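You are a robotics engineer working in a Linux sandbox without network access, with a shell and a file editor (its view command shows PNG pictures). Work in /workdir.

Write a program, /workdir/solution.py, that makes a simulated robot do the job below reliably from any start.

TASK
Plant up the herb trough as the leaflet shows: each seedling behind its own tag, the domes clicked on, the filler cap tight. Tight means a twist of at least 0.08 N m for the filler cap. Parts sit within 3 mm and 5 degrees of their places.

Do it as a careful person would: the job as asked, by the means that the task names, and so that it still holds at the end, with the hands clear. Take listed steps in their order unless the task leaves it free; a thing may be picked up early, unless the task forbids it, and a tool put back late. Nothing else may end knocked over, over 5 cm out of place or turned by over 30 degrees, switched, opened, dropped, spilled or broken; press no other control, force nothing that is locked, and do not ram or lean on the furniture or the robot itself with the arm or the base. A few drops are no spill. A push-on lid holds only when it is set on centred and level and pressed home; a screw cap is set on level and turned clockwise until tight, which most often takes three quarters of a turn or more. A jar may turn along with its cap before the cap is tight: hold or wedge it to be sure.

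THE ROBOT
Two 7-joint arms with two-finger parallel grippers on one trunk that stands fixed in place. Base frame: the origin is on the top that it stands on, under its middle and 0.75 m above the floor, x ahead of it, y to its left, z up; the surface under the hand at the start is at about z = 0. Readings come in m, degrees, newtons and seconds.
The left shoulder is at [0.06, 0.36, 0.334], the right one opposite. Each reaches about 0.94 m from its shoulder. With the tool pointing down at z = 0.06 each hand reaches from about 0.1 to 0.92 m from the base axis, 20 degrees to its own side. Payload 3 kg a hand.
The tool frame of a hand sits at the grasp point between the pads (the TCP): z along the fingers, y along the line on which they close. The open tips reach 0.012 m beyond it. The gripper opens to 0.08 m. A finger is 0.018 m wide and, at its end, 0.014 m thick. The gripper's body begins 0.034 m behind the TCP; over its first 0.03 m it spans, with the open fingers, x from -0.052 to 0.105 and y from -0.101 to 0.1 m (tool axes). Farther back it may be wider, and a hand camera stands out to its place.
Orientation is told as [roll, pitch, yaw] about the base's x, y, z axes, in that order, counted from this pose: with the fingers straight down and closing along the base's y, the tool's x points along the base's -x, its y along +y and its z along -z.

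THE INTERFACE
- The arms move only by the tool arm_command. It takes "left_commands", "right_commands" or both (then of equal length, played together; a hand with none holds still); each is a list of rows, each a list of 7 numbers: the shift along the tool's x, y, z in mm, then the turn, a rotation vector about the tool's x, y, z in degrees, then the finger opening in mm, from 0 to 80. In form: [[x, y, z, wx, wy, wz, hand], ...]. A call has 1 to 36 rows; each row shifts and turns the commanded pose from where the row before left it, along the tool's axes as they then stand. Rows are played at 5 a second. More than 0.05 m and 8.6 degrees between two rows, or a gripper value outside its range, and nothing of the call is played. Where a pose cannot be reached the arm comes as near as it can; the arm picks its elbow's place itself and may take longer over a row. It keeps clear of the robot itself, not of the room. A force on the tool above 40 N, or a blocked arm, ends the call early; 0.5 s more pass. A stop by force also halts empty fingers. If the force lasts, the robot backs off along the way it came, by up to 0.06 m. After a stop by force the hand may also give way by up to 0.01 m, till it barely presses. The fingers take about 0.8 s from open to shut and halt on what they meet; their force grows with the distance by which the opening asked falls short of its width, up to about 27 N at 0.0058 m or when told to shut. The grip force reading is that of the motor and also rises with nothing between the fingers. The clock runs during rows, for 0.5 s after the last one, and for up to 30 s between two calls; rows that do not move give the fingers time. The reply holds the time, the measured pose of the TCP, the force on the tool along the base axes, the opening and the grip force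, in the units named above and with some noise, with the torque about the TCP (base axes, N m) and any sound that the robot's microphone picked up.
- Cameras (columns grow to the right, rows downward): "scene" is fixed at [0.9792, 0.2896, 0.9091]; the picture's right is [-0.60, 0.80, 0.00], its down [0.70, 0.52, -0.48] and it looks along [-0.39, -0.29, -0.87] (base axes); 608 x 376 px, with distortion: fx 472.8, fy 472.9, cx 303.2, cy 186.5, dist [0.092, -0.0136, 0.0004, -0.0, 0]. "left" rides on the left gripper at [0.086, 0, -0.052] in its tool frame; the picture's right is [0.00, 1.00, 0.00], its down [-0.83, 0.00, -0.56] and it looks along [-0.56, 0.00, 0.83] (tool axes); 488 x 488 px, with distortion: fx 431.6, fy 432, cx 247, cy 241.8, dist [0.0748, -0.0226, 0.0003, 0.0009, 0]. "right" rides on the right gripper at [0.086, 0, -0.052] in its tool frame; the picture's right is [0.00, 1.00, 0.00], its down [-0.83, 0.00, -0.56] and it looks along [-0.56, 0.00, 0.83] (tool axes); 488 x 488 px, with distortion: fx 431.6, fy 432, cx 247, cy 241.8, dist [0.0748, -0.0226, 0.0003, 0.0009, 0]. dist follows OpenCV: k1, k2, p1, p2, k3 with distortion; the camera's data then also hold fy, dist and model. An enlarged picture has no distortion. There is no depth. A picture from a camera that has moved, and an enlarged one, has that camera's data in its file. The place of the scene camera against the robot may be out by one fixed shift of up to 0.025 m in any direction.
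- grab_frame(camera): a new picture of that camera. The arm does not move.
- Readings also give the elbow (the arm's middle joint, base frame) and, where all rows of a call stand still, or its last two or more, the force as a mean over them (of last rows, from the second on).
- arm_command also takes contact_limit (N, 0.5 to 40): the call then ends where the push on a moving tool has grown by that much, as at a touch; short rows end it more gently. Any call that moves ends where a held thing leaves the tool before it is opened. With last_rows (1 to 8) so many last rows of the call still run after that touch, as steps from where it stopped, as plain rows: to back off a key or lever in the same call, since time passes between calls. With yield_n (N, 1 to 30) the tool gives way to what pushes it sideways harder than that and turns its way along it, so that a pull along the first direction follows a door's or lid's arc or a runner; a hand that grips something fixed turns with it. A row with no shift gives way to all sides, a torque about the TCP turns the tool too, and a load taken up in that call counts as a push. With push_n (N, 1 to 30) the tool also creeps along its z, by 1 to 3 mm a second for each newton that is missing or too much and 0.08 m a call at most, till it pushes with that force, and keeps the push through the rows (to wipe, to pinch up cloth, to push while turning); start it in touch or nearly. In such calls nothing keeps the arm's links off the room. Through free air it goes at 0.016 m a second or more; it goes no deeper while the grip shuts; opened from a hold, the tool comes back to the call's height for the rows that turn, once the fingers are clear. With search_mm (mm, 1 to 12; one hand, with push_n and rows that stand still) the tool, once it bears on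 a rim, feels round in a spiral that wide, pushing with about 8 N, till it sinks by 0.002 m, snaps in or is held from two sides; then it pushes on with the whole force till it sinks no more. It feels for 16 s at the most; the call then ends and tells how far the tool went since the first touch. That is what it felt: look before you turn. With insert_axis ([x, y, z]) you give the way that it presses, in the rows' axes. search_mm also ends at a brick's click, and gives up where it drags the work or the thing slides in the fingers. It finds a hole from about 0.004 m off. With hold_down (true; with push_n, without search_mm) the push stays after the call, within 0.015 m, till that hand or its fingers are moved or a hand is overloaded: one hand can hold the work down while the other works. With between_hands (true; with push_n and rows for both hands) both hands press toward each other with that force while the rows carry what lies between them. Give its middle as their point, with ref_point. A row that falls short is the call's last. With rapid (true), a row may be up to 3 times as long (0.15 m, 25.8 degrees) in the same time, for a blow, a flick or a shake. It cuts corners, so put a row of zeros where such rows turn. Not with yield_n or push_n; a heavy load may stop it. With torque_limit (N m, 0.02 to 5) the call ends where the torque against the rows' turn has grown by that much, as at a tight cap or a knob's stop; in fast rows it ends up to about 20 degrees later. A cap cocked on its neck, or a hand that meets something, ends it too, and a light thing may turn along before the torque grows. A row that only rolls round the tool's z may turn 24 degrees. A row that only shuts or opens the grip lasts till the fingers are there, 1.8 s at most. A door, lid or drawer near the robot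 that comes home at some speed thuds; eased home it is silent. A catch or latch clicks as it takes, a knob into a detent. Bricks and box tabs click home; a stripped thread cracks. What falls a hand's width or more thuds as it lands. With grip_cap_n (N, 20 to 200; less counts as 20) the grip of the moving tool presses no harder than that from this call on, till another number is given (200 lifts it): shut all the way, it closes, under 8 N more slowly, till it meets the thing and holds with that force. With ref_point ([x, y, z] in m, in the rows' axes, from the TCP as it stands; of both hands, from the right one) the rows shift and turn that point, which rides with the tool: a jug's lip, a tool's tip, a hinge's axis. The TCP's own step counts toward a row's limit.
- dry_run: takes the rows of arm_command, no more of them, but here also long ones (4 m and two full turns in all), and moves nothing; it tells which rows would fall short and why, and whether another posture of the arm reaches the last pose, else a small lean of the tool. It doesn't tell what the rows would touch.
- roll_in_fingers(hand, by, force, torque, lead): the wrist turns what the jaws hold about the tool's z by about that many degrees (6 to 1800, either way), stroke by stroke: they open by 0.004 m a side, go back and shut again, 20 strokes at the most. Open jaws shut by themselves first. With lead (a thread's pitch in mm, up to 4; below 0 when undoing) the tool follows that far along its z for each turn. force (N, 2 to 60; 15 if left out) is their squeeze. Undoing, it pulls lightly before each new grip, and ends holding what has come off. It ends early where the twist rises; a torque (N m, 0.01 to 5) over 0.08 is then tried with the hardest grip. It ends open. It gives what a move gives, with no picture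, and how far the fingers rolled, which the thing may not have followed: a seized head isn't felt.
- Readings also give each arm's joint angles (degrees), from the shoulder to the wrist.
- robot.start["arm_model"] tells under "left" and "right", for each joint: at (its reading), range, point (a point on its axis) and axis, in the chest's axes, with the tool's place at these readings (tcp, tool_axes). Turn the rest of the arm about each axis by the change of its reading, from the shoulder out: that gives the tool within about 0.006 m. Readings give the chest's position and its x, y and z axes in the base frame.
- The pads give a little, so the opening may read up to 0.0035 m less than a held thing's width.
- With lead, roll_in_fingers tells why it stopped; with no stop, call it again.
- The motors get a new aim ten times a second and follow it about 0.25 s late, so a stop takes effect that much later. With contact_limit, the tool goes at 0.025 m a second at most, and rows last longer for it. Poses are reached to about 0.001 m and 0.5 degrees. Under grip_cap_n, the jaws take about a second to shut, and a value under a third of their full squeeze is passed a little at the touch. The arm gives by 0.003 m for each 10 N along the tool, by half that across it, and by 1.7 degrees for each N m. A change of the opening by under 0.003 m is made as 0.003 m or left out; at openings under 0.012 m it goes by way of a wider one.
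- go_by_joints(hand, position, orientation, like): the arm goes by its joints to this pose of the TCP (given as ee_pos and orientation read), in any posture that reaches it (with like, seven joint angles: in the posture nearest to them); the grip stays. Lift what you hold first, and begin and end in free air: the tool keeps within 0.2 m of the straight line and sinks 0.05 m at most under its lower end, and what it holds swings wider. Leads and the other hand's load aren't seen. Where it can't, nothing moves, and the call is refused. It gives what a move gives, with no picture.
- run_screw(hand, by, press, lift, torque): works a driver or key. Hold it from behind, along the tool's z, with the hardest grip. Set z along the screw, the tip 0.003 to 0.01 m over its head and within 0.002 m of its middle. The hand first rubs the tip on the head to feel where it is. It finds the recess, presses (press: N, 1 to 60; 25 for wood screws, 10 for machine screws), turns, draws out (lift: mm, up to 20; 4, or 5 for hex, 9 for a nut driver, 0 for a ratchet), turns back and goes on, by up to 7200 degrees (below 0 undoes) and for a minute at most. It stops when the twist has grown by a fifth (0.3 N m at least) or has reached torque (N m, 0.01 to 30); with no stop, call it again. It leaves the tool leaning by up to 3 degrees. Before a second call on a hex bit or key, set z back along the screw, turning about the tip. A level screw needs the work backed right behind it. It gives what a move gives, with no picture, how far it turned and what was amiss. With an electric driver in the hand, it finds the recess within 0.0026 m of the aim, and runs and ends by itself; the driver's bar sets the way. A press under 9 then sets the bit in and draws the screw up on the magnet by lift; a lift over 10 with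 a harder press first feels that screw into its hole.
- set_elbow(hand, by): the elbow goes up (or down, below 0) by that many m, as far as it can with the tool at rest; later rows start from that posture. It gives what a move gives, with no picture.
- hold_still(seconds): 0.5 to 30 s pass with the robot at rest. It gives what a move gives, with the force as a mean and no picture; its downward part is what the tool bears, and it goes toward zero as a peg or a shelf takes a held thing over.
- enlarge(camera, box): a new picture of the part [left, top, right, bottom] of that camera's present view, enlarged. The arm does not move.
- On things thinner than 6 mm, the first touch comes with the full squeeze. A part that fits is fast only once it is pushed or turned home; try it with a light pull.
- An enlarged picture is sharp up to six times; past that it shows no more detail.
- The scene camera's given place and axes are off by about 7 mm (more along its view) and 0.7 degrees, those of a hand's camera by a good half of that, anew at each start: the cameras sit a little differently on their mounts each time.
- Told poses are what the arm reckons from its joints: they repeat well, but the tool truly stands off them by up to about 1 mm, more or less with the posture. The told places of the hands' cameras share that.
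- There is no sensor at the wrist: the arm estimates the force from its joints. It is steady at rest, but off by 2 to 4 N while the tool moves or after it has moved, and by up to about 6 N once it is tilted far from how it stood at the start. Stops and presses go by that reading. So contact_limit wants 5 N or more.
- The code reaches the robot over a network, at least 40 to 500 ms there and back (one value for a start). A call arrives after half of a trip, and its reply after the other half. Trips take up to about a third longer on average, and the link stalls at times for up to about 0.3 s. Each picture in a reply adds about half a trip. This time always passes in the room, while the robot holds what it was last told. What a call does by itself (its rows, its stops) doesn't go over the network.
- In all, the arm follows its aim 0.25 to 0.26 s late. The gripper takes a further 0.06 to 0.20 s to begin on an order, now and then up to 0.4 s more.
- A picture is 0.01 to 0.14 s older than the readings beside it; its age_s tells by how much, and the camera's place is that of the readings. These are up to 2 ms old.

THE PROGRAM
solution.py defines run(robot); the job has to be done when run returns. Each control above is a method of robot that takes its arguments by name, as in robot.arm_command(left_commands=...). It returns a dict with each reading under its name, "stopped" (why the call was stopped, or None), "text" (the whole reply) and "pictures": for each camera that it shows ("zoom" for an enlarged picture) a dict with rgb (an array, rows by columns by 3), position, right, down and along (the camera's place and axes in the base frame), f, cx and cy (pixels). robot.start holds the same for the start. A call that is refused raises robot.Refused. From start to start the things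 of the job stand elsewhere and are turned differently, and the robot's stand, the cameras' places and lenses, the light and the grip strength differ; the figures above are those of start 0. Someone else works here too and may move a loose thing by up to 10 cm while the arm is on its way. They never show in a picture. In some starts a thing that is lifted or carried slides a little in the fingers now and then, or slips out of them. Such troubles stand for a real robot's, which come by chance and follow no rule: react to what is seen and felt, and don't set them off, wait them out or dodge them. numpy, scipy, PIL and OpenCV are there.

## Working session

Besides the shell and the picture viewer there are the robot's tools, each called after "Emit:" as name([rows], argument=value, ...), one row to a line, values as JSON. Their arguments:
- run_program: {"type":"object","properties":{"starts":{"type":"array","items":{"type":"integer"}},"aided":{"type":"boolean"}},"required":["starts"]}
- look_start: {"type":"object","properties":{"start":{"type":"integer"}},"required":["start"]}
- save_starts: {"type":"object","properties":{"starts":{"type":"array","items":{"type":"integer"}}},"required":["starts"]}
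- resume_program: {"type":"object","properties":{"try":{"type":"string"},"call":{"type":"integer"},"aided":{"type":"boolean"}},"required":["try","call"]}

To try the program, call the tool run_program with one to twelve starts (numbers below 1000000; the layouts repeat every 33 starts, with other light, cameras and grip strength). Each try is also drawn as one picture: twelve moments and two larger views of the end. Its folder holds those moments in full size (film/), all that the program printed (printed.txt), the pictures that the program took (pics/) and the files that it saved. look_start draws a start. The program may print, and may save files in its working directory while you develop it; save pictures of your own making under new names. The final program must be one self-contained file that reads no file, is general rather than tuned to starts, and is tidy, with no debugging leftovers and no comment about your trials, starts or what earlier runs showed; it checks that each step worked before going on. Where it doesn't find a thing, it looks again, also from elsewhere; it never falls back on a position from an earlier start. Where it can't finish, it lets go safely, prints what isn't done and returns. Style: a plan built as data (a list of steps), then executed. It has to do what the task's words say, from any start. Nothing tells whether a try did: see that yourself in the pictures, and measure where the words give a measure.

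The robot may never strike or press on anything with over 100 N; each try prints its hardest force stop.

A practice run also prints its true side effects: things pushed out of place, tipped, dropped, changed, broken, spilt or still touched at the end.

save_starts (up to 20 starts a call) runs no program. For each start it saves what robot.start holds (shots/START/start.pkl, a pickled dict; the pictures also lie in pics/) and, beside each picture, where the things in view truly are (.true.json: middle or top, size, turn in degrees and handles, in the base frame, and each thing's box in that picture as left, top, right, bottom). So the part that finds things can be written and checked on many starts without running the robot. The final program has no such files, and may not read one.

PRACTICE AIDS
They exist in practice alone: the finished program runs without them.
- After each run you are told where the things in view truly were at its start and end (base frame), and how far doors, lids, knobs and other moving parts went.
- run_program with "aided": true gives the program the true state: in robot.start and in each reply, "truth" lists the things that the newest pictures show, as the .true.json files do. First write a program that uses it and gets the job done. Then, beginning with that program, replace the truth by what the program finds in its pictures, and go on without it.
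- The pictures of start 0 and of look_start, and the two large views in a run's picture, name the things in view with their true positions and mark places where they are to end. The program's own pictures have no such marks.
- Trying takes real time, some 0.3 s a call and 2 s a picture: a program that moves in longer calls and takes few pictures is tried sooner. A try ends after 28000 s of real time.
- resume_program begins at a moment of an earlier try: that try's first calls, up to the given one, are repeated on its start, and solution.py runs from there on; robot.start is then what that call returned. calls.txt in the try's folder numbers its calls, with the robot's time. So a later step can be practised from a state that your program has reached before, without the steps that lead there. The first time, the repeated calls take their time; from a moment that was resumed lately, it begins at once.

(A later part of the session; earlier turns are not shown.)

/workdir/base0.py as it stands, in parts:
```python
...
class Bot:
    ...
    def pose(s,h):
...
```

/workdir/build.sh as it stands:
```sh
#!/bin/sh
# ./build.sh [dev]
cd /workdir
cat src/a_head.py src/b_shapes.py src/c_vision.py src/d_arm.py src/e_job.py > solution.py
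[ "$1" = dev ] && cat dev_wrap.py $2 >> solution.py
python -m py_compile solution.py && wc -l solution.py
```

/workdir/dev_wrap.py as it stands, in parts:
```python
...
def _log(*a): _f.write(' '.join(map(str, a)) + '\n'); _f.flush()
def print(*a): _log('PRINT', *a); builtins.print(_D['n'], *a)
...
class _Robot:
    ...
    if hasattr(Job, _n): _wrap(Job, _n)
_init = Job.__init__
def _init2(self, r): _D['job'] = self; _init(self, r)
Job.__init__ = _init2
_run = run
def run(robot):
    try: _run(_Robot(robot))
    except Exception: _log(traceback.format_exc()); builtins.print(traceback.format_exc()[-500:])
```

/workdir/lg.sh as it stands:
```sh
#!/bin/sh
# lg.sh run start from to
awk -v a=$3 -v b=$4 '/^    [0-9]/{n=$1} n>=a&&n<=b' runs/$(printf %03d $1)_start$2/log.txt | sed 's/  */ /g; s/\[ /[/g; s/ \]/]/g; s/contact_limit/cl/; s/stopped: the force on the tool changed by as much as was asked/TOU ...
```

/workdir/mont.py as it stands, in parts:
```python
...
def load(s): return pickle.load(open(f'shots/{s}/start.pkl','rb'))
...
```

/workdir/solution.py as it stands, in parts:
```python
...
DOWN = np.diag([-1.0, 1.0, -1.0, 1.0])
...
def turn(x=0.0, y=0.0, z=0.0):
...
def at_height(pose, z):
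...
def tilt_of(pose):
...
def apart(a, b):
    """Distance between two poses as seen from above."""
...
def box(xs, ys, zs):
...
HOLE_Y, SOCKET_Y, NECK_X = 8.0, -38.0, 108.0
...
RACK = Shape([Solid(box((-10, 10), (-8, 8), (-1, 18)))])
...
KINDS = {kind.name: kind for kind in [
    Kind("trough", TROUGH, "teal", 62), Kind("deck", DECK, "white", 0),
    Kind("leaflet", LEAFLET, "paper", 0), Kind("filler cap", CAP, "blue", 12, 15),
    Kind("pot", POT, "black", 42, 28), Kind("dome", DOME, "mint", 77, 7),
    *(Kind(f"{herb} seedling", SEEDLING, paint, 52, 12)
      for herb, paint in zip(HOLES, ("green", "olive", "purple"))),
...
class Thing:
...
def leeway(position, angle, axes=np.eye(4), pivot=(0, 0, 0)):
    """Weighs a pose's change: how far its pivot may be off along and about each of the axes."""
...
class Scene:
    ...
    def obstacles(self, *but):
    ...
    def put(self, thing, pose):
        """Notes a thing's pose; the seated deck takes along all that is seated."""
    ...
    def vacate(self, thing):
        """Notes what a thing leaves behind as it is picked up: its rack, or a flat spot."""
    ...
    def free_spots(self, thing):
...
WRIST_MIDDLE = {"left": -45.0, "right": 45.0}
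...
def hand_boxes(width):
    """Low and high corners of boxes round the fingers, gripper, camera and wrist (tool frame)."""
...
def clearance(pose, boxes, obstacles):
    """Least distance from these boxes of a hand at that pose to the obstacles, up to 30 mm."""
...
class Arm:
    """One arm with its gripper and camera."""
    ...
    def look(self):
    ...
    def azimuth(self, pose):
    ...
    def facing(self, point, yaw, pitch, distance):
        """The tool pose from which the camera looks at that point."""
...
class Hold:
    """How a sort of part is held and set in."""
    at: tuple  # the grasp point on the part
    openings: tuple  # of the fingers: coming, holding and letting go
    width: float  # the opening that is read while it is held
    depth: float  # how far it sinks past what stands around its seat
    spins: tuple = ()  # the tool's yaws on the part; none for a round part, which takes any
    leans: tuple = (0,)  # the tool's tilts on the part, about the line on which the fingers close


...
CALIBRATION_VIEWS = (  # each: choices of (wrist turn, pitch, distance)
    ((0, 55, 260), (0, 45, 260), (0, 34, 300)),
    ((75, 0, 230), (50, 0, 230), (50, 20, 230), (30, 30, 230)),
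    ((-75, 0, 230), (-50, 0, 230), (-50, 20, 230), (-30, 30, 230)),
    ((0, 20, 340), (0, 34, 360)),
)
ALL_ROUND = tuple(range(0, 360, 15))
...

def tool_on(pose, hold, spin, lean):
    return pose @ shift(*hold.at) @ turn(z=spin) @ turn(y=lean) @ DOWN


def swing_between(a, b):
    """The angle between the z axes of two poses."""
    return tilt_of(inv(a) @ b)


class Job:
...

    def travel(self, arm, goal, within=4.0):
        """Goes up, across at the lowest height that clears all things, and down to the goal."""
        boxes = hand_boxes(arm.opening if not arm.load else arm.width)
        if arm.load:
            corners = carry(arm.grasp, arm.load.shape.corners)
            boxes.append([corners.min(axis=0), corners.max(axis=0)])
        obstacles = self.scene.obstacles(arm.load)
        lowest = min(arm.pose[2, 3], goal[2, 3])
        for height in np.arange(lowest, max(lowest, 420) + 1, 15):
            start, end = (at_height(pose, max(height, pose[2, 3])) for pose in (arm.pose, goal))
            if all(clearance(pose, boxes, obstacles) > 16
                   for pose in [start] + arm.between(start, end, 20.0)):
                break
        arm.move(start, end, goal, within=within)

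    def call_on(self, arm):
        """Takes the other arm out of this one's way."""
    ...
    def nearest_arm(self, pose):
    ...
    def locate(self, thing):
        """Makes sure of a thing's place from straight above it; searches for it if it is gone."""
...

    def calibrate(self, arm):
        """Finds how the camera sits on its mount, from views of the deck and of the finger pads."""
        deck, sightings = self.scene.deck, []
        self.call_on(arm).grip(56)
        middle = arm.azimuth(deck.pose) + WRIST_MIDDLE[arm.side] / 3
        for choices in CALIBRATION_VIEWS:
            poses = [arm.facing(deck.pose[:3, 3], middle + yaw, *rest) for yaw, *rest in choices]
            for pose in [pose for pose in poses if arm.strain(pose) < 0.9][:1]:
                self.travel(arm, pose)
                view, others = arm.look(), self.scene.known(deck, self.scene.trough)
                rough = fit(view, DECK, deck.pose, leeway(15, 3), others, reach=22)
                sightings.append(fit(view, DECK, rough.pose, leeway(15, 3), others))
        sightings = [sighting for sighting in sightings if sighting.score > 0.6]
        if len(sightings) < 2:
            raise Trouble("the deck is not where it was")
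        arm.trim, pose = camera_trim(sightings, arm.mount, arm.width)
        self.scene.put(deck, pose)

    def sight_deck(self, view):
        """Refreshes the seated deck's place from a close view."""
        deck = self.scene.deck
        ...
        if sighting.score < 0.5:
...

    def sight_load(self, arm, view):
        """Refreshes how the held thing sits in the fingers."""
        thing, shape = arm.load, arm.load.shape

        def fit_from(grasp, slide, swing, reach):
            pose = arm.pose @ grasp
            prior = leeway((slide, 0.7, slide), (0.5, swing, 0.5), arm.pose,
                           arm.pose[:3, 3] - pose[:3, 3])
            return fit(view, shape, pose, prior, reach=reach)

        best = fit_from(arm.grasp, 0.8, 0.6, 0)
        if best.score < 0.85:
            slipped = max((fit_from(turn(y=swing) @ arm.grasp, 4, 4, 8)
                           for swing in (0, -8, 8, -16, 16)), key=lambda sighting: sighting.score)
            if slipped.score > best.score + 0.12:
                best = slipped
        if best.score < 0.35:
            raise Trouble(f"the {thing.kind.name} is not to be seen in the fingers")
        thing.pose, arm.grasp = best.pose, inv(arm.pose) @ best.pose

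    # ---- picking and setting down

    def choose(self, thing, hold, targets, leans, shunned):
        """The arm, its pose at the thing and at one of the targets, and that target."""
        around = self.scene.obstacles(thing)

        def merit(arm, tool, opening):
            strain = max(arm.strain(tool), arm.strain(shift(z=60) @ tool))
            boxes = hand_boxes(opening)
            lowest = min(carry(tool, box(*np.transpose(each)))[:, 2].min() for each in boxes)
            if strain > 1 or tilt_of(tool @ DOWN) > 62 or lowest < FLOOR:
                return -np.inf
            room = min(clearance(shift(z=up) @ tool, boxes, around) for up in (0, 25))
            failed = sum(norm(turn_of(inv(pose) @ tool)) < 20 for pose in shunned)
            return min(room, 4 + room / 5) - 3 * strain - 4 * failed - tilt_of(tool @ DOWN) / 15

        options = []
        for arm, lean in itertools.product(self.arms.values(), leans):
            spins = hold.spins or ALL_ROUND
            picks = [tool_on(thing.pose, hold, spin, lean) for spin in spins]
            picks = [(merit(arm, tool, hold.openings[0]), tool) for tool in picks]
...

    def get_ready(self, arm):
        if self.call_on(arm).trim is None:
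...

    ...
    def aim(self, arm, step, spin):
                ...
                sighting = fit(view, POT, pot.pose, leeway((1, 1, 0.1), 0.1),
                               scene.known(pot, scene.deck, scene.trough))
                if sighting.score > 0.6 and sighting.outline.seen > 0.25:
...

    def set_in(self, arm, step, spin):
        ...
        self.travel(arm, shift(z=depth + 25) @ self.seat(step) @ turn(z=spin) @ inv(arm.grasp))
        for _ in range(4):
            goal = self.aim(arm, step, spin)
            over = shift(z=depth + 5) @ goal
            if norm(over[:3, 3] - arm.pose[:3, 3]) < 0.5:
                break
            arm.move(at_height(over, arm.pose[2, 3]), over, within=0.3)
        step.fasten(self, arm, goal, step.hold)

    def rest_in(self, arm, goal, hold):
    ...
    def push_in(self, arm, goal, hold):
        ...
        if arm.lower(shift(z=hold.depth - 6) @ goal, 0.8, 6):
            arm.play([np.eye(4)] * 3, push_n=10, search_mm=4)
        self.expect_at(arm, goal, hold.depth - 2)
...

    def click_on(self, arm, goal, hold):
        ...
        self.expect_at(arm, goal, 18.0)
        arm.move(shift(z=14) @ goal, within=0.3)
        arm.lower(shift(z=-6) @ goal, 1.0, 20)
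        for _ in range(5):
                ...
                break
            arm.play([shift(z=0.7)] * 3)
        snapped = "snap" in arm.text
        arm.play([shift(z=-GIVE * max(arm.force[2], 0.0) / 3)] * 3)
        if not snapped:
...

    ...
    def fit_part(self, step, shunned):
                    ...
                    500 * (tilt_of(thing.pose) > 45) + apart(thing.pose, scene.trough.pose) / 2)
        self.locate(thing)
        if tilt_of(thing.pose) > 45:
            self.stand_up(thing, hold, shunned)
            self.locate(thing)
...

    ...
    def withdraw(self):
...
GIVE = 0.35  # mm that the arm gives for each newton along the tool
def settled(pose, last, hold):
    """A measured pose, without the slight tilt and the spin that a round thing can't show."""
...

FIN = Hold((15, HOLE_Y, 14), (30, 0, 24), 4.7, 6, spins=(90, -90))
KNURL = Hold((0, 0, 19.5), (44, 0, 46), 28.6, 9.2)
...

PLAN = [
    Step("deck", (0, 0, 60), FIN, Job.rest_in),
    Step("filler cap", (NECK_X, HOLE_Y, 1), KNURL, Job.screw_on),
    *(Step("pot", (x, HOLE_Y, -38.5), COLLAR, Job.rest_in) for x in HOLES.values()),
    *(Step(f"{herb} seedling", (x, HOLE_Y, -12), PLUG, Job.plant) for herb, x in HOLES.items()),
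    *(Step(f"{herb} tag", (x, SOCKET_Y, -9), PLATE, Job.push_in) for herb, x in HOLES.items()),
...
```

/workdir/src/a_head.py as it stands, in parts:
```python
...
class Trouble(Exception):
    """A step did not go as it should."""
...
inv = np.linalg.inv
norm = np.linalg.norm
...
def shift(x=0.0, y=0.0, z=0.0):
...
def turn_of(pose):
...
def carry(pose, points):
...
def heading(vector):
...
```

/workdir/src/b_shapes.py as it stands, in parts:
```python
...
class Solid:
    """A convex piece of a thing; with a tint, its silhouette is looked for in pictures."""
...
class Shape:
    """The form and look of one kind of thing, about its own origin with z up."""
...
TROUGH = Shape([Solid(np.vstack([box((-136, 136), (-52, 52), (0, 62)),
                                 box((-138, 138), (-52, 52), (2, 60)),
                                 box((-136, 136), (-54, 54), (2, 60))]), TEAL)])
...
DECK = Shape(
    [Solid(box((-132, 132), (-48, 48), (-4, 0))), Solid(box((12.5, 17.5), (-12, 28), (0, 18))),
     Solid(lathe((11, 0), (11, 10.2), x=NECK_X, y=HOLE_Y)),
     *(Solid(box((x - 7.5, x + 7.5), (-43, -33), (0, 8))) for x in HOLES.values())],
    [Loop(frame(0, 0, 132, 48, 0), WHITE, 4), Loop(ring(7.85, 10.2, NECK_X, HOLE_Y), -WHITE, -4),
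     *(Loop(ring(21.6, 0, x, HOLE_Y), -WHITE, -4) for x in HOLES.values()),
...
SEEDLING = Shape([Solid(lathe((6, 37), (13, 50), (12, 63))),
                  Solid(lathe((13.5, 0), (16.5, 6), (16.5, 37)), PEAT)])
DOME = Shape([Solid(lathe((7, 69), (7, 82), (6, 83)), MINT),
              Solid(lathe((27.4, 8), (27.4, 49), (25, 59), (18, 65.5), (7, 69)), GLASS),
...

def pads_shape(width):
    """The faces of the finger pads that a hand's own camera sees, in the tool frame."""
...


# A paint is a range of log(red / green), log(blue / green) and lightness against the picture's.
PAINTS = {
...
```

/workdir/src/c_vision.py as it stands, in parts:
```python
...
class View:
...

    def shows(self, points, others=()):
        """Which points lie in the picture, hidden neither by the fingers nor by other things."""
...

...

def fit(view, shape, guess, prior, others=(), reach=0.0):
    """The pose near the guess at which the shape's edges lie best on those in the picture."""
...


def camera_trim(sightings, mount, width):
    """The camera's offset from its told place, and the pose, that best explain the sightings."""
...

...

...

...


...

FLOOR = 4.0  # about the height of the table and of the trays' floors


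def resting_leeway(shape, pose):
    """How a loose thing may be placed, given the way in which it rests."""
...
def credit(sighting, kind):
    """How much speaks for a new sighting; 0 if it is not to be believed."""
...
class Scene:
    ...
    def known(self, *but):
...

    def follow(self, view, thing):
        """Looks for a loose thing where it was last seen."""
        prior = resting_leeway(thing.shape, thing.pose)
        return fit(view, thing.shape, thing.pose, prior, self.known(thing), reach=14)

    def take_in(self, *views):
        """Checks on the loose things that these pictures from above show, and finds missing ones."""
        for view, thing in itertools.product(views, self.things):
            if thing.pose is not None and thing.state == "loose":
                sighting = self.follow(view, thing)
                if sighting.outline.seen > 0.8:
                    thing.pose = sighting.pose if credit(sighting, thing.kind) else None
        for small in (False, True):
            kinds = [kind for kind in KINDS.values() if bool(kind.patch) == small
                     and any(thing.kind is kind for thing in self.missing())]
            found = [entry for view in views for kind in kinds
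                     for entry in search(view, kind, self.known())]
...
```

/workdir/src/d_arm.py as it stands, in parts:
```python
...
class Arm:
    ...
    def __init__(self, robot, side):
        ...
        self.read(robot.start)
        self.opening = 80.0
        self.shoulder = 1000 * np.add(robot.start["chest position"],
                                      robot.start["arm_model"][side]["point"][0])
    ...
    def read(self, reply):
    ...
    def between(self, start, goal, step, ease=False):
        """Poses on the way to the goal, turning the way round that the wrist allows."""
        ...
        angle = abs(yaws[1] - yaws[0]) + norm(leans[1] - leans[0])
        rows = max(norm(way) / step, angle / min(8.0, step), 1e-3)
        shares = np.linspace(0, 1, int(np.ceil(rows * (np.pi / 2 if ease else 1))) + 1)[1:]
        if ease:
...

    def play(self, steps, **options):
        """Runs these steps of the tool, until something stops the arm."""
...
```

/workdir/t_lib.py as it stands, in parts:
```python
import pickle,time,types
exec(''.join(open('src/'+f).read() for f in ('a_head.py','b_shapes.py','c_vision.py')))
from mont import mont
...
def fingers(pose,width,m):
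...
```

```bash
cd /workdir && python - <<'EOF'
import re
def sub(path, old, new, count=1):
    s=open(path).read()
    assert old in s, (path, old[:60])
    open(path,'w').write(s.replace(old,new,count))
def cut(path, a, b, new):
    s=open(path).read(); i=s.index(a); j=s.index(b,i) if b else len(s)
    open(path,'w').write(s[:i]+new+s[j:])
B,C,D,E=('src/'+n for n in ('b_shapes.py','c_vision.py','d_arm.py','e_job.py'))
cut(B,'def pads_shape','# A paint is','')
sub(B,'DOME = Shape(','''PINCHED = Shape([Solid(solid.points * (1, 0.91, 1), solid.tint) for solid in SEEDLING.solids])
DOME = Shape(''')
sub(C,'def camera_trim(sightings, mount, width):','''def fit_afresh(view, shape, guess, prior, others, reach):
    """The best fit from several depths, for a guess that may be well off."""
    ray = (guess[:3, 3] - view.eye) / norm(guess[:3, 3] - view.eye)
    depths = (0, -9, 9) if shape.radius > 100 else (0,)
    roughs = [fit(view, shape, shift(*depth * ray) @ guess, prior, others, reach) for depth in depths]
    return max((fit(view, shape, rough.pose, prior, others) for rough in roughs), key=score_of)


def camera_trim(sightings):''')
sub(C,'def fit(view,','''def score_of(sighting):
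    return sighting.score


def fit(view,''')
cut(C,'    def follow(self','        for small in','''    def follow(self, view, thing):
        """Looks for a loose thing where it was last seen."""
        guess = rested(thing.shape, thing.pose)
        return fit_afresh(view, thing.shape, guess, resting_leeway(thing.shape, guess),
                          self.known(thing), reach=14)

    def take_in(self, *views):
        """Checks on the loose things that these pictures from above show, and finds missing ones."""
        for view, thing in itertools.product(views, self.things):
            if thing.pose is not None and thing.state == "loose" and thing is not self.leaflet:
                sighting = self.follow(view, thing)
                if sighting.outline.seen > 0.8 and credit(sighting, thing.kind):
                    thing.pose = sighting.pose
                elif sighting.outline.seen > 0.8 and view.off_axis(thing.pose[:3, 3]) < 20:
                    thing.pose = None
''')
sub(C,'    def shows(self','''    def off_axis(self, point):
        x, y, z = carry(inv(self.pose), point)
        return heading((z, np.hypot(x, y)))

    def shows(self''')
sub(C,'def resting_leeway','''def rested(shape, pose):
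    """The pose moved up or down until the thing touches the ground."""
    if shape is DECK:
        return pose
    return shift(z=FLOOR * (shape is not TROUGH) - carry(pose, shape.corners)[:, 2].min()) @ pose


def resting_leeway''')
sub(C,'FLOOR = 4.0','FLOOR = 4.5')

# arm
sub(D,'        self.opening = 80.0\n','        self.aim, self.opening = self.pose, 80.0  # as last commanded\n')
cut(D,'    def play(self',None,'''    def route(self, goals, step, ease=False):
        poses = [self.aim]
        for goal in goals:
            poses += self.between(poses[-1], goal, step, ease)
        return poses[1:]

    def commands(self, poses):
        steps = [inv(a) @ b for a, b in zip([self.aim, *poses], poses)]
        rows = [[*map(float, step[:3, 3]), *map(float, turn_of(step)), self.opening] for step in steps]
        return {self.side + "_commands": rows}

    def can_reach(self, *goals):
        poses = [self.aim]
        for goal in goals:
            way = self.between(poses[-1], goal, 150.0)
            poses += way[::-int(np.ceil(len(way) / 5))][::-1]
        return "fall short" not in self.robot.dry_run(**self.commands(poses[1:]))["text"]

    def play(self, poses, **options):
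        """Goes through these poses, until something stops the arm."""
        for first in range(0, len(poses), 36):
            part = poses[first:first + 36]
            self.read(self.robot.arm_command(**self.commands(part), **options))
            self.aim = self.pose if self.stopped or "push_n" in options else part[-1]
            if self.stopped:
                break

    def move(self, *goals):
        """Moves through free air."""
        self.play(self.route(goals, 30.0 if self.load else 45.0, ease=True) + [goals[-1]])
        for last in (False, True):
            off = inv(self.pose) @ goals[-1]
            if not self.stopped and norm(off[:3, 3]) < 3 and norm(turn_of(off)) < 2:
                return
            if self.stopped or last:
                self.aim = self.pose
                raise Trouble(self.stopped or f"the {self.side} hand fell short of its goal")
            self.play([self.aim] * 3)

    def lower(self, goal, step, limit):
        """Moves slowly, and tells whether a push of so many newtons ended the move."""
        self.play(self.route([goal], step), contact_limit=limit)
        return bool(self.stopped)

    def grip(self, opening):
        self.opening = float(opening)
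        self.play([self.aim] * 3)
        if self.stopped:
            self.play([self.aim] * 3)
''')
sub(D,'''        rows = max(norm(way) / step, angle / min(8.0, step), 1e-3)
''','''        rows = max(norm(way) / step, angle / min(8.0, step), 1e-3)
''')
EOF
cat > ed.py <<'EOF'
A,B,C,D,E=('/workdir/src/'+n for n in ('a_head.py','b_shapes.py','c_vision.py','d_arm.py','e_job.py'))
def sub(path, old, new, count=1):
    s=open(path).read()
    assert old in s, (path, old[:60])
    open(path,'w').write(s.replace(old,new,count))
def cut(path, a, b, new):
    s=open(path).read(); i=s.index(a); j=s.index(b,i) if b else len(s)
    open(path,'w').write(s[:i]+new+s[j:])
EOF
python - <<'EOF'
import json,numpy as np
for s in range(33):
    th={}
    for c in ('scene','left','right'):
        for t in json.load(open(f'/workdir/shots/{s}/pics/000_{c}.true.json'))['things']: th.setdefault(t['name'],t)
    print(s,[round(th[n]['yaw']) for n in ('herb trough','basil tag','chive tag','red kale tag') if n in th],end='; ')
EOF
```

```text
0 [71, 86, 86, 86]; 1 [94, 81, 81, 81]; 2 [97, 93, 93, 93]; 3 [84, 82, 82, 82]; 4 [88, 88, 88, 88]; 5 [73, 99, 99, 99]; 6 [84, 81, 81, 81]; 7 [93, 88, 88, 88]; 8 [80, 93, 93, 93]; 9 [96, 97, 97, 97]; 10 [87, 105, 105, 105]; 11 [81, 74, 74, 74]; 12 [80, 83, 83, 83]; 13 [99, 88, 88, 88]; 14 [86, 89, 89, 89]; 15 [92, 103, 103, 103]; 16 [85, 86, 86, 86]; 17 [76, 85, 85, 85]; 18 [85, 81, 81, 81]; 19 [85, 88, 88, 88]; 20 [104, 86, 86, 86]; 21 [96, 90, 90, 90]; 22 [91, 91, 91, 91]; 23 [97, 85, 85, 85]; 24 [90, 88, 88, 88]; 25 [85, 89, 89, 89]; 26 [88, 81, 81, 81]; 27 [94, 98, 98, 98]; 28 [86, 91, 91, 91]; 29 [98, 91, 91, 91]; 30 [91, 101, 101, 101]; 31 [82, 96, 96, 96]; 32 [88, 84, 84, 84]; 
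```

```bash
cd /workdir && python - <<'EOF'
from ed import *
sub(E,'''    at: tuple  # the grasp point on the part
''','''    at: tuple  # the point on the part down to which the fingertips reach
''')
sub(E,'''    spins: tuple = ()''','''    play: float  # how far off its foot may be as it enters
    spins: tuple = ()''')
cut(E,'def tool_on','def swing_between','''def tool_on(pose, hold, spin, lean):
    tips = 12 * np.cos(np.radians(lean)) + 9 * abs(np.sin(np.radians(lean)))
    return pose @ shift(*hold.at) @ shift(z=tips) @ turn(z=spin) @ turn(y=lean) @ DOWN


''')
sub(E,'def travel(self, arm, goal, within=4.0):','def travel(self, arm, goal):')
sub(E,'arm.move(start, end, goal, within=within)','arm.move(start, end, goal)')
cut(E,'    def calibrate(self','    def sight_deck','''    def calibrate(self, arm):
        """Finds how the camera sits on its mount, from views of the deck from several sides."""
        deck, sightings = self.scene.deck, []
        middle = self.call_on(arm).azimuth(deck.pose) + WRIST_MIDDLE[arm.side] / 3
        for choices in CALIBRATION_VIEWS:
            poses = [arm.facing(deck.pose[:3, 3], middle + yaw, *rest) for yaw, *rest in choices]
            for pose in [pose for pose in poses if arm.strain(pose) < 0.9][:1]:
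                self.travel(arm, pose)
                sightings.append(fit_afresh(arm.look(), DECK, deck.pose, leeway(15, 1),
                                            self.scene.known(deck, self.scene.trough), reach=16))
        sightings = [sighting for sighting in sightings if sighting.score > 0.75]
        if len(sightings) < 3:
            raise Trouble("the deck is not where it was")
        arm.trim, pose = camera_trim(sightings)
        self.scene.put(deck, pose)

''')
cut(E,'    def sight_load(self','    def get_ready','''    def sight_load(self, arm, view):
        """Refreshes how the held thing sits in the fingers."""
        thing = arm.load
        shape = PINCHED if thing.shape is SEEDLING else thing.shape

        def fit_from(grasp, slides, swing, reach):
            pose = arm.pose @ grasp
            prior = leeway(slides, (0.5, swing, 0.5), arm.pose, arm.pose[:3, 3] - pose[:3, 3])
            return fit(view, shape, pose, prior, reach=reach)

        best = fit_from(arm.grasp, (0.8, 0.7, 0.8), 0.6, 0)
        if best.score < 0.8:
            slipped = max((fit_from(turn(y=swing) @ arm.grasp, (1.5, 0.3, 4), 3, 6)
                           for swing in (0, -8, 8, -16, 16)), key=score_of)
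            if slipped.score > best.score + 0.15:
                best = slipped
        if best.score < 0.35:
            raise Trouble(f"the {thing.kind.name} is not to be seen in the fingers")
        thing.pose, arm.grasp = best.pose, inv(arm.pose) @ best.pose

    # ---- picking and setting down

    def choose(self, thing, hold, targets, leans, shunned):
        """An arm, the thing's pose in its fingers, and the thing's pose at one of the targets."""
        around = self.scene.obstacles(thing)

        def merit(arm, tool, opening):
            strain = max(arm.strain(tool), arm.strain(shift(z=50) @ tool))
            boxes = hand_boxes(opening)
            lowest = min(carry(tool, box(*np.transpose(each)))[:, 2].min() for each in boxes)
            if strain > 1.3 or tilt_of(tool @ DOWN) > 62 or lowest < FLOOR:
                return -np.inf
            room = min(clearance(shift(z=up) @ tool, boxes, around) for up in (0, 25))
            failed = sum(norm(turn_of(inv(pose) @ tool)) < 20 for pose in shunned)
            return (min(room, 4 + room / 5) - 3 * strain - 4 * failed - tilt_of(tool @ DOWN) / 15
                    - norm(tool[:3, 3] - arm.shoulder) / 150)

        options, spins = [], hold.spins or ALL_ROUND
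        for arm, lean in itertools.product(self.arms.values(), leans):
            picks = [tool_on(thing.pose, hold, spin, lean) for spin in spins]
            picks = [(merit(arm, tool, hold.openings[0]), tool) for tool in picks]
            for target in targets if max(m for m, _ in picks) > -np.inf else ():
                places = [tool_on(target, hold, spin, lean) for spin in spins]
                places = [(merit(arm, tool, hold.openings[2]), tool) for tool in places]
                pairs = zip(picks, places) if hold.spins else itertools.product(picks, places)
                options += [(a + b + min(a, b), arm, lean, pick, place)
                            for (a, pick), (b, place) in pairs if a + b > -np.inf]
        beyond = set()
        for _, arm, lean, pick, place in sorted(options, key=lambda option: -option[0]):
            for tool in (pick, place) if not {id(pick), id(place)} & beyond else ():
                if not self.call_on(arm).can_reach(shift(z=70) @ tool, tool):
                    beyond.add(id(tool))
            if not {id(pick), id(place)} & beyond:
                if not hold.spins:
                    thing.pose = pick @ inv(tool_on(np.eye(4), hold, 0, lean))
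                return arm, inv(pick) @ thing.pose, place @ inv(pick) @ thing.pose
        raise Trouble(f"the {thing.kind.name} is out of reach")

    def pick(self, arm, thing, hold, grasp):
        """Takes the thing so that it sits at that pose in the tool frame, and lifts it."""
        def aim():
            sighting = self.scene.follow(arm.look(), thing)
            if sighting.score < 0.5:
                raise Trouble(f"the {thing.kind.name} is not where it was")
            thing.pose = settled(sighting.pose, thing.pose, hold)
            return thing.pose @ inv(grasp)

        coming, holding, _ = hold.openings
        arm.opening = float(coming)
        self.travel(arm, shift(z=55) @ thing.pose @ inv(grasp))
        for height in (24, 0):
            goal = aim()
            if apart(goal, arm.pose) > 2.5:
                arm.move(at_height(goal, arm.pose[2, 3]))
            if arm.lower(shift(z=height) @ goal, 4.0, 8):
                raise Trouble(f"the hand met something on its way to the {thing.kind.name}")
        arm.grip(holding)
        if abs(arm.width - hold.width) > 0.5 + min(2.5, hold.width / 2):
            arm.grip(coming)
            raise Trouble(f"the fingers did not close on the {thing.kind.name}")
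        arm.load, arm.origin, thing.state = thing, thing.pose, "held"
        arm.grasp = shift(*carry(inv(arm.pose), goal[:3, 3]) * (1, 0, 1)) @ grasp
        self.scene.vacate(thing)
        arm.lower(shift(z=22) @ goal, 4.0, 30)
        arm.move(shift(z=45) @ goal)
        self.sight_load(arm, arm.look())

    def let_go(self, arm, opening, rise=60):
        """Opens the fingers and draws the hand straight up."""
        arm.grip(opening)
        if arm.load:
            arm.load.pose, arm.load.state, arm.load = arm.pose @ arm.grasp, "loose", None
        arm.move(shift(z=rise) @ arm.aim)

    def set_down(self, arm, target, hold):
        """Stands the held thing on the ground at that pose."""
        self.travel(arm, shift(z=35) @ target @ inv(arm.grasp))
        for _ in range(2):
            self.sight_load(arm, arm.look())
            arm.move(shift(z=10) @ target @ inv(arm.grasp))
        arm.lower(shift(z=-2) @ target @ inv(arm.grasp), 1.0, 6)
        self.let_go(arm, hold.openings[0], 80)

    def stand_up(self, thing, hold, shunned):
        """Stands a thing that lies on its side on a free spot."""
        spots = [shift(*spot) for spot in self.scene.free_spots(thing)]
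        arm, grasp, target = self.choose(thing, hold, spots, (45, 55, -45, -55), shunned)
        self.get_ready(arm)
        shunned.append(thing.pose @ inv(grasp))
        self.pick(arm, thing, hold, grasp)
        shunned.pop()
        self.set_down(arm, target, hold)

''')
sub(E,'scene.known(pot, scene.deck, scene.trough))','scene.known(pot, scene.trough))')
cut(E,'        for _ in range(4):\n            goal = self.aim','        step.fasten','''        for _ in range(4):
            goal = self.aim(arm, step, spin)
            over = shift(z=depth + 5) @ goal
            off = (over @ arm.grasp - arm.load.pose)[:3, 3]
            if norm(off[:2]) < step.hold.play and norm(off) < 3 and swing_between(over, arm.pose) < 1.2:
                break
            arm.move(over)
''')
sub(E,'''        arm.move(shift(z=14) @ goal, within=0.3)
''','')
sub(E,'arm.play([np.eye(4)] * 3, push_n=10','arm.play([arm.aim] * 3, push_n=10')
sub(E,'arm.play([shift(z=0.7)] * 3)','arm.play(arm.route([shift(z=-2) @ arm.aim], 0.7))')
sub(E,'arm.play([shift(z=-GIVE * max(arm.force[2], 0.0) / 3)] * 3)','arm.play(arm.route([shift(z=GIVE * max(arm.force[2], 0.0)) @ arm.aim], 2.0))')
sub(E,'''        self.locate(thing)
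        if tilt_of(thing.pose) > 45:
            self.stand_up''','''        if thing is not scene.deck and thing.pose is not None:
            self.get_ready(self.nearest_arm(thing.pose))
        self.locate(thing)
        if tilt_of(thing.pose) > 45:
            self.stand_up''')
cut(E,'FIN = Hold','PLAN = [','''FIN = Hold((15, HOLE_Y, 2), (30, 0, 24), 4.7, 6, 1.0, spins=(90, -90))
KNURL = Hold((0, 0, 7.5), (44, 0, 46), 28.6, 9.2, 0.8)
COLLAR = Hold((0, 0, 44), (66, 0, 56), 47.8, 38.5, 1.5, leans=(0, -15, 15, -30, 30, -45, 45))
PLUG = Hold((0, 0, 29), (50, 29.5, 41), 30, 26.5, 1.2)
PLATE = Hold((0, 0, 28), (20, 0, 12), 2.4, 17, 0.6, spins=(0, 180))
KNOB = Hold((0, 0, 70), (34, 0, 30), 12.8, 52, 0.9)

''')
EOF
python - <<'EOF'
import sys; sys.path.insert(0,'/workdir')
from ed import *
W='/workdir/dev_wrap.py'
cut(W,'_init = Job.__init__',None,'''_init = Job.__init__
def _init2(self, r): _D['job'] = self; _init(self, r)
Job.__init__ = _init2
_play = Arm.play
def _play2(arm, poses, **k):
    _play(arm, poses, **k)
    if not arm.stopped: _log('  off', (arm.pose - poses[-1])[:3, 3], turn_of(arm.pose @ inv(poses[-1])))
Arm.play = _play2
import io
def _statics():
    d = {'k' + n: k for n, k in KINDS.items()}
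    d.update({'s' + n: k.shape for n, k in KINDS.items()}); d.update({'t' + n: k.standing for n, k in KINDS.items() if k.standing}); d['rack'] = RACK
    return d
class _Pk(pickle.Pickler):
    def persistent_id(s, o):
        if isinstance(o, (Kind, Shape)): return next(n for n, v in _statics().items() if v is o)
class _Up(pickle.Unpickler):
    def persistent_load(s, n): return _statics()[n]
_carry_out = Job.carry_out
def _carry2(job, step):
    i = [k for k, s in enumerate(PLAN) if s is step][0]
    st = dict(job.robot.start); st['pictures'] = {k: {a: b for a, b in p.items() if a != 'rgb'} for k, p in st['pictures'].items()}
    with open(f'state{i}.pkl', 'wb') as f:
        _Pk(f).dump(dict(i=i, n=_D['n'], start=st, things=[vars(t) for t in job.scene.things], scene={k: v for k, v in vars(job.scene).items() if k not in ('things', 'trough', 'deck', 'leaflet')}, arms={s: {k: v for k, v in vars(a).items() if k != 'robot'} for s, a in job.arms.items()}))
    _log('STEP', i, step.part, 'call', _D['n'], 't%.0f r%.0f' % (_D['t'], time.time() - _D['t0']))
    if i > _D.get('stop', 99): raise SystemError('dev stop')
    return _carry_out(job, step)
Job.carry_out = _carry2
_run = run
def _resume(robot, blob):
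    s = _Up(io.BytesIO(blob)).load(); robot.start = s['start']; _D['n'] = s['n']
    job = Job(robot)
    while len(job.scene.things) < len(s['things']): job.scene.things.append(Thing(None, None))
    for t, v in zip(job.scene.things, s['things']): vars(t).update(v)
    vars(job.scene).update(s['scene'])
    for k, v in s['arms'].items(): vars(job.arms[k]).update(v)
    if 'hook' in _D: return _D['hook'](job)
    print([st.part for st in itertools.dropwhile(job.carry_out, PLAN[s['i']:])]); job.withdraw()
def run(robot):
    try: _resume(_Robot(robot), _D['blob']) if 'blob' in _D else _run(_Robot(robot))
    except Exception: _log(traceback.format_exc()); builtins.print(traceback.format_exc()[-400:])
''')
EOF
cat > res.sh <<'EOF'
#!/bin/sh
# res.sh run start step [stop] [extra.py]: dev build that resumes at that step
cd /workdir; d=$(ls -d runs/$(printf %03d $1)_start$2* | head -1)
./build.sh dev $5
python - <<PY
import base64
b=open('$d/state$3.pkl','rb').read()
open('solution.py','a').write(f"import base64\n_D['blob']=base64.b64decode({base64.b64encode(b)!r})\n_D['stop']=${4:-99}\n")
PY
echo $d; grep "^STEP $3 " $d/log.txt
EOF
chmod +x res.sh; ./build.sh dev
```

```text
1411 solution.py
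```

Emit:
run_program(starts=[3,5], aided=true)

```text
start 3: the program ran to its end; ended at 447 s after 192 calls; force stops 0; side effects: none; picture: runs/016_start3/film.png
truly, at the start (base frame, m): herb trough middle [0.456, -0.047, 0.031], turned 84.0 degrees; pot deck middle [0.484, -0.424, 0.025], turned -177.0 degrees; wick pot middle [0.574, -0.235, 0.032], turned 152.0 degrees; basil seedling middle [0.523, 0.258, 0.036], turned 82.0 degrees; basil tag middle [0.615, 0.331, 0.025], turned 82.0 degrees; wick pot middle [0.478, -0.318, 0.032], turned 93.0 degrees; chive seedling middle [0.536, 0.343, 0.038], turned 82.0 degrees; chive tag middle [0.59, 0.163, 0.025], turned 82.0 degrees; wick pot middle [0.384, -0.311, 0.032], turned -94.0 degrees; red kale seedling middle [0.511, 0.174, 0.035], turned 82.0 degrees; red kale tag middle [0.602, 0.247, 0.025], turned 82.0 degrees; filler cap middle [0.459, -0.249, 0.013], turned 128.0 degrees; clear dome middle [0.417, 0.188, 0.047], turned 82.0 degrees; clear dome middle [0.429, 0.272, 0.047], turned 82.0 degrees; clear dome middle [0.442, 0.356, 0.047], turned 82.0 degrees; parts tray middle [0.513, 0.26, 0.012], turned 82.0 degrees
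truly, at the end (base frame, m): herb trough middle [0.454, -0.047, 0.031], turned 85.0 degrees; pot deck middle [0.454, -0.047, 0.067], turned 85.0 degrees; wick pot middle [0.574, -0.235, 0.032], turned 152.0 degrees; basil seedling middle [0.523, 0.258, 0.036], turned 82.0 degrees; basil tag middle [0.615, 0.331, 0.025], turned 82.0 degrees; wick pot middle [0.478, -0.318, 0.032], turned 93.0 degrees; chive seedling middle [0.536, 0.343, 0.038], turned 82.0 degrees; chive tag middle [0.59, 0.163, 0.025], turned 82.0 degrees; wick pot middle [0.384, -0.311, 0.032], turned -94.0 degrees; red kale seedling middle [0.511, 0.174, 0.035], turned 82.0 degrees; red kale tag middle [0.602, 0.247, 0.025], turned 82.0 degrees; filler cap middle [0.456, 0.061, 0.069], turned -32.0 degrees; clear dome middle [0.417, 0.188, 0.047], turned 82.0 degrees; clear dome middle [0.429, 0.272, 0.047], turned 82.0 degrees; clear dome middle [0.442, 0.356, 0.047], turned 82.0 degrees; folded shorts middle [0.519, 0.672, 0.024], turned 89.0 degrees
65 deck: the deck did not go down into its seat
89 deck: the deck did not go down into its seat
145 filler cap: the right hand fell short of its goal
161 filler cap: the filler cap is not where it was
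168 filler cap: the filler cap is not where it was
175 filler cap: the filler cap is not where it was
182 filler cap: the filler cap is not where it was
190 filler cap: the filler cap is not where it was
192 Not done: filler cap, pot, pot, pot, basil seedling, chive seedling, red kale seedling, basil tag, chive tag, red kale tag, dome, dome, dome

start 5: the program ran to its end; ended at 375 s after 140 calls; force stops 0; side effects: none; picture: runs/016_start5/film.png
truly, at the start (base frame, m): herb trough middle [0.551, -0.099, 0.031], turned 73.0 degrees; pot deck middle [0.459, -0.488, 0.025], turned -15.0 degrees; wick pot middle [0.663, -0.43, 0.032], turned 74.0 degrees; basil seedling middle [0.562, 0.221, 0.036], turned 99.0 degrees; basil tag middle [0.628, 0.318, 0.025], turned 99.0 degrees; wick pot middle [0.556, -0.371, 0.032], turned 88.0 degrees; chive seedling middle [0.549, 0.305, 0.038], turned 99.0 degrees; chive tag middle [0.655, 0.15, 0.025], turned 99.0 degrees; wick pot middle [0.469, -0.347, 0.032], turned 127.0 degrees; red kale seedling middle [0.576, 0.137, 0.035], turned 99.0 degrees; red kale tag middle [0.641, 0.234, 0.025], turned 99.0 degrees; filler cap middle [0.559, -0.302, 0.013], turned 88.0 degrees; clear dome middle [0.482, 0.122, 0.047], turned 99.0 degrees; clear dome middle [0.469, 0.206, 0.047], turned 99.0 degrees; clear dome middle [0.474, 0.301, 0.034], turned -18.0 degrees; parts tray middle [0.552, 0.22, 0.012], turned 99.0 degrees
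truly, at the end (base frame, m): herb trough middle [0.55, -0.099, 0.031], turned 73.0 degrees; pot deck middle [0.551, -0.098, 0.067], turned 73.0 degrees; wick pot middle [0.663, -0.43, 0.032], turned 74.0 degrees; basil seedling middle [0.562, 0.221, 0.036], turned 99.0 degrees; basil tag middle [0.628, 0.318, 0.025], turned 99.0 degrees; wick pot middle [0.556, -0.371, 0.032], turned 88.0 degrees; chive seedling middle [0.549, 0.305, 0.038], turned 99.0 degrees; chive tag middle [0.655, 0.15, 0.025], turned 99.0 degrees; wick pot middle [0.469, -0.347, 0.032], turned 127.0 degrees; red kale seedling middle [0.576, 0.137, 0.035], turned 99.0 degrees; red kale tag middle [0.641, 0.234, 0.025], turned 99.0 degrees; filler cap middle [0.575, 0.007, 0.069], turned 97.0 degrees; clear dome middle [0.482, 0.122, 0.047], turned 99.0 degrees; clear dome middle [0.469, 0.206, 0.047], turned 99.0 degrees; clear dome middle [0.474, 0.301, 0.034], turned -18.0 degrees; orange walking shorts middle [0.27, 0.572, 0.028], its own corners (two of the hem, then the upper outer ends) [[0.233, 0.595, 0.001], [0.242, 0.501, 0.001], [0.228, 0.487, 0.044], [0.204, 0.614, 0.011]], the middle of its top edge [0.262, 0.489, 0.051], 22% lying open
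47 deck: the deck did not go down into its seat
97 filler cap: the right hand fell short of its goal
101 filler cap: the left hand fell short of its goal
113 filler cap: the filler cap is not where it was
121 filler cap: the filler cap is not where it was
130 filler cap: the filler cap is not where it was
138 filler cap: the filler cap is not where it was
140 Not done: filler cap, pot, pot, pot, basil seedling, chive seedling, red kale seedling, basil tag, chive tag, red kale tag, dome, dome, dome
```

```bash
cd /workdir; ./lg.sh 16 3 50 66 150 | grep -v '^>' | cut -c1-150; ./lg.sh 16 3 140 145 250 | grep -v '^>' 
```

```text
 50 r 6 {'cl': 8} [470. -432.9 33.4] [0.1 0.2 93.5] F [1.7 0.2 -0.4] w29.9 g0.1 
 off [-0.5 0.1 0.7] [-0.2 0.1 -0.1]
 51 r 3 [470. -432.9 33.6] [0. 0.2 93.5] F [1.8 0.2 -0.6] w4.7 g34.0 
 off [-0.5 0.1 0.9] [-0.2 0. -0.1]
 52 r 6 {'cl': 30} [470.2 -432.8 56.] [0.1 0.2 93.5] F [0.5 -0.9 -0.4] w4.7 g34.3 
 off [-0.3 0.2 1.3] [-0.2 0.1 -0.1]
 53 r 3 [470.2 -432.2 78.7] [0.1 0.2 93.5] F [-0.1 -0.1 -0.6] w4.7 g34.2 
 off [-0.3 0.8 1.] [-0.2 0.1 -0.1]
 held 54 ERR [0.5 -0.7 0.6] ty-177 tt0
 fit 54 deck 0.90 0.23 n163 [484.5 -423.6 64.] y-176.3 l[-0.2 -0.1] d [0.1 0.1 0.4] ERR [0.5 -0.6 1.] ty-177 tt0
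 55 r 25 [448.2 -30.3 106.1] [0.1 0.2 -5.4] F [1. -0.2 -1.4] w4.7 g34.5 
 off [-0.6 0.8 0.5] [-0.1 0.2 0.3]
 held 56 ERR [0.6 -0.1 0.6] ty85 tt0
 fit 56 deck 0.95 0.23 n164 [454.6 -46. 91.7] y84.9 l[-0.1 0.2] d [-0. 0.1 0.1] ERR [0.6 -0. 0.7] ty85 tt0
 57 r 3 [448.1 -30. 86.3] [0. 0.1 -5.7] F [0.3 -1.8 0.] w4.7 g33.7 
 off [-0.7 1.2 0.8] [-0.2 0.1 0.1]
 held 58 ERR [0.5 0.2 0.8] ty84 tt0
 fit 58 deck 1.00 0.23 n164 [454.5 -45.8 71.8] y84.6 l[-0.1 0.1] d [-0. 0. 0.] ERR [0.5 0.2 0.8] ty84 tt0
 59 r 2 [448.2 -30.1 86.4] [0. 0.1 -5.7] F [0.2 -1.8 -0.1] w4.7 g33.6 
 off [-0.7 1.1 0.9] [-0.2 0.1 0.1]
 held 60 ERR [0.5 0.2 0.8] ty84 tt0
 fit 60 deck 1.00 0.23 n163 [454.5 -45.8 71.8] y84.6 l[-0.1 0.1] d [0. 0. 0.] ERR [0.5 0.2 0.8] ty84 tt0
 61 r 2 [448.2 -30.1 86.4] [0. 0.1 -5.7] F [0.2 -1.8 0.] w4.7 g34.1 
 off [-0.7 1.1 0.9] [-0.2 0.1 0.1]
 held 62 ERR [0.5 0.2 0.8] ty84 tt0
 fit 62 deck 0.99 0.23 n163 [454.5 -45.8 71.8] y84.6 l[-0.1 0.1] d [0. 0. 0.] ERR [0.5 0.2 0.8] ty84 tt0
 63 r 2 [448.2 -30.1 86.4] [0. 0.1 -5.7] F [0.2 -1.8 0.] w4.7 g33.8 
 off [-0.7 1.1 0.9] [-0.2 0.1 0.1]
 64 r 2 {'cl': 7} [448. -30.1 82.6] [0.1 0.1 -5.7] F [0.8 -1.9 -0.5] w4.7 g34.0 
 off [-0.9 1.1 1.1] [-0.1 0.1 0.1]
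 65 r 9 {'cl': 6} [447.9 -30. 80.8] [0. 0.3 -5.7] F [0.5 -0.5 -2.8] w4.7 g33.5 stopped in row 5 (right hand): the force on the tool changed by as much
PRINT deck: the deck did not go down into its seat
 66 r 3 [448.1 -30.2 81.7] [0. 0.1 -5.7] F [0.4 0. -0.1] w23.8 g0.0 
 off [0.2 -0.2 0.9] [-0. -0.2 0.]
 140 r 2 [456.3 61.8 95.9] [0. 0.3 84.5] F [0.7 0.4 0.] w29.0 g34.1 
 off [-1.3 0.2 -0.4] [-0.3 0. -0.1]
 141 r 15 {'cl': 6} [456.1 61.9 85.6] [0.2 0.4 84.6] F [0.8 -0.9 1.] w29.0 g33.8 
 off [-1.5 0.3 0.5] [-0.4 0.2 0.]
 142 roll r 0 {'hand': 'right', 'by': 900, 'torque': 0.14, 'lead': 3} [456.6 61.5 80.5] [-0.1 0.8 84.4] F [0.1 -0.2 -0.1] w45.2 g0.1 fingers rolled: 541.0 | strokes: 6 | stopped: the twist at the wrist rose to the torque asked for
 143 r 3 [456.6 61.5 80.5] [-0.1 0.8 84.4] F [0.1 -0.2 -0.2] w45.2 g0.0 
 off [-1. -0.1 -4.6] [-0.8 -0. -0.2]
 144 r 4 [457. 62.5 140.8] [-0.1 0.7 84.4] F [-1.2 -0.9 1.] w45.2 g0.1 
 off [-0.6 0.9 -4.3] [-0.7 -0. -0.2]
 145 r 3 [457. 62.5 140.7] [-0.1 0.8 84.4] F [-1.3 -0.9 1.1] w45.2 g0.0 
 off [-0.6 0.9 -4.4] [-0.8 -0. -0.2]
PRINT filler cap: the right hand fell short of its goal
```

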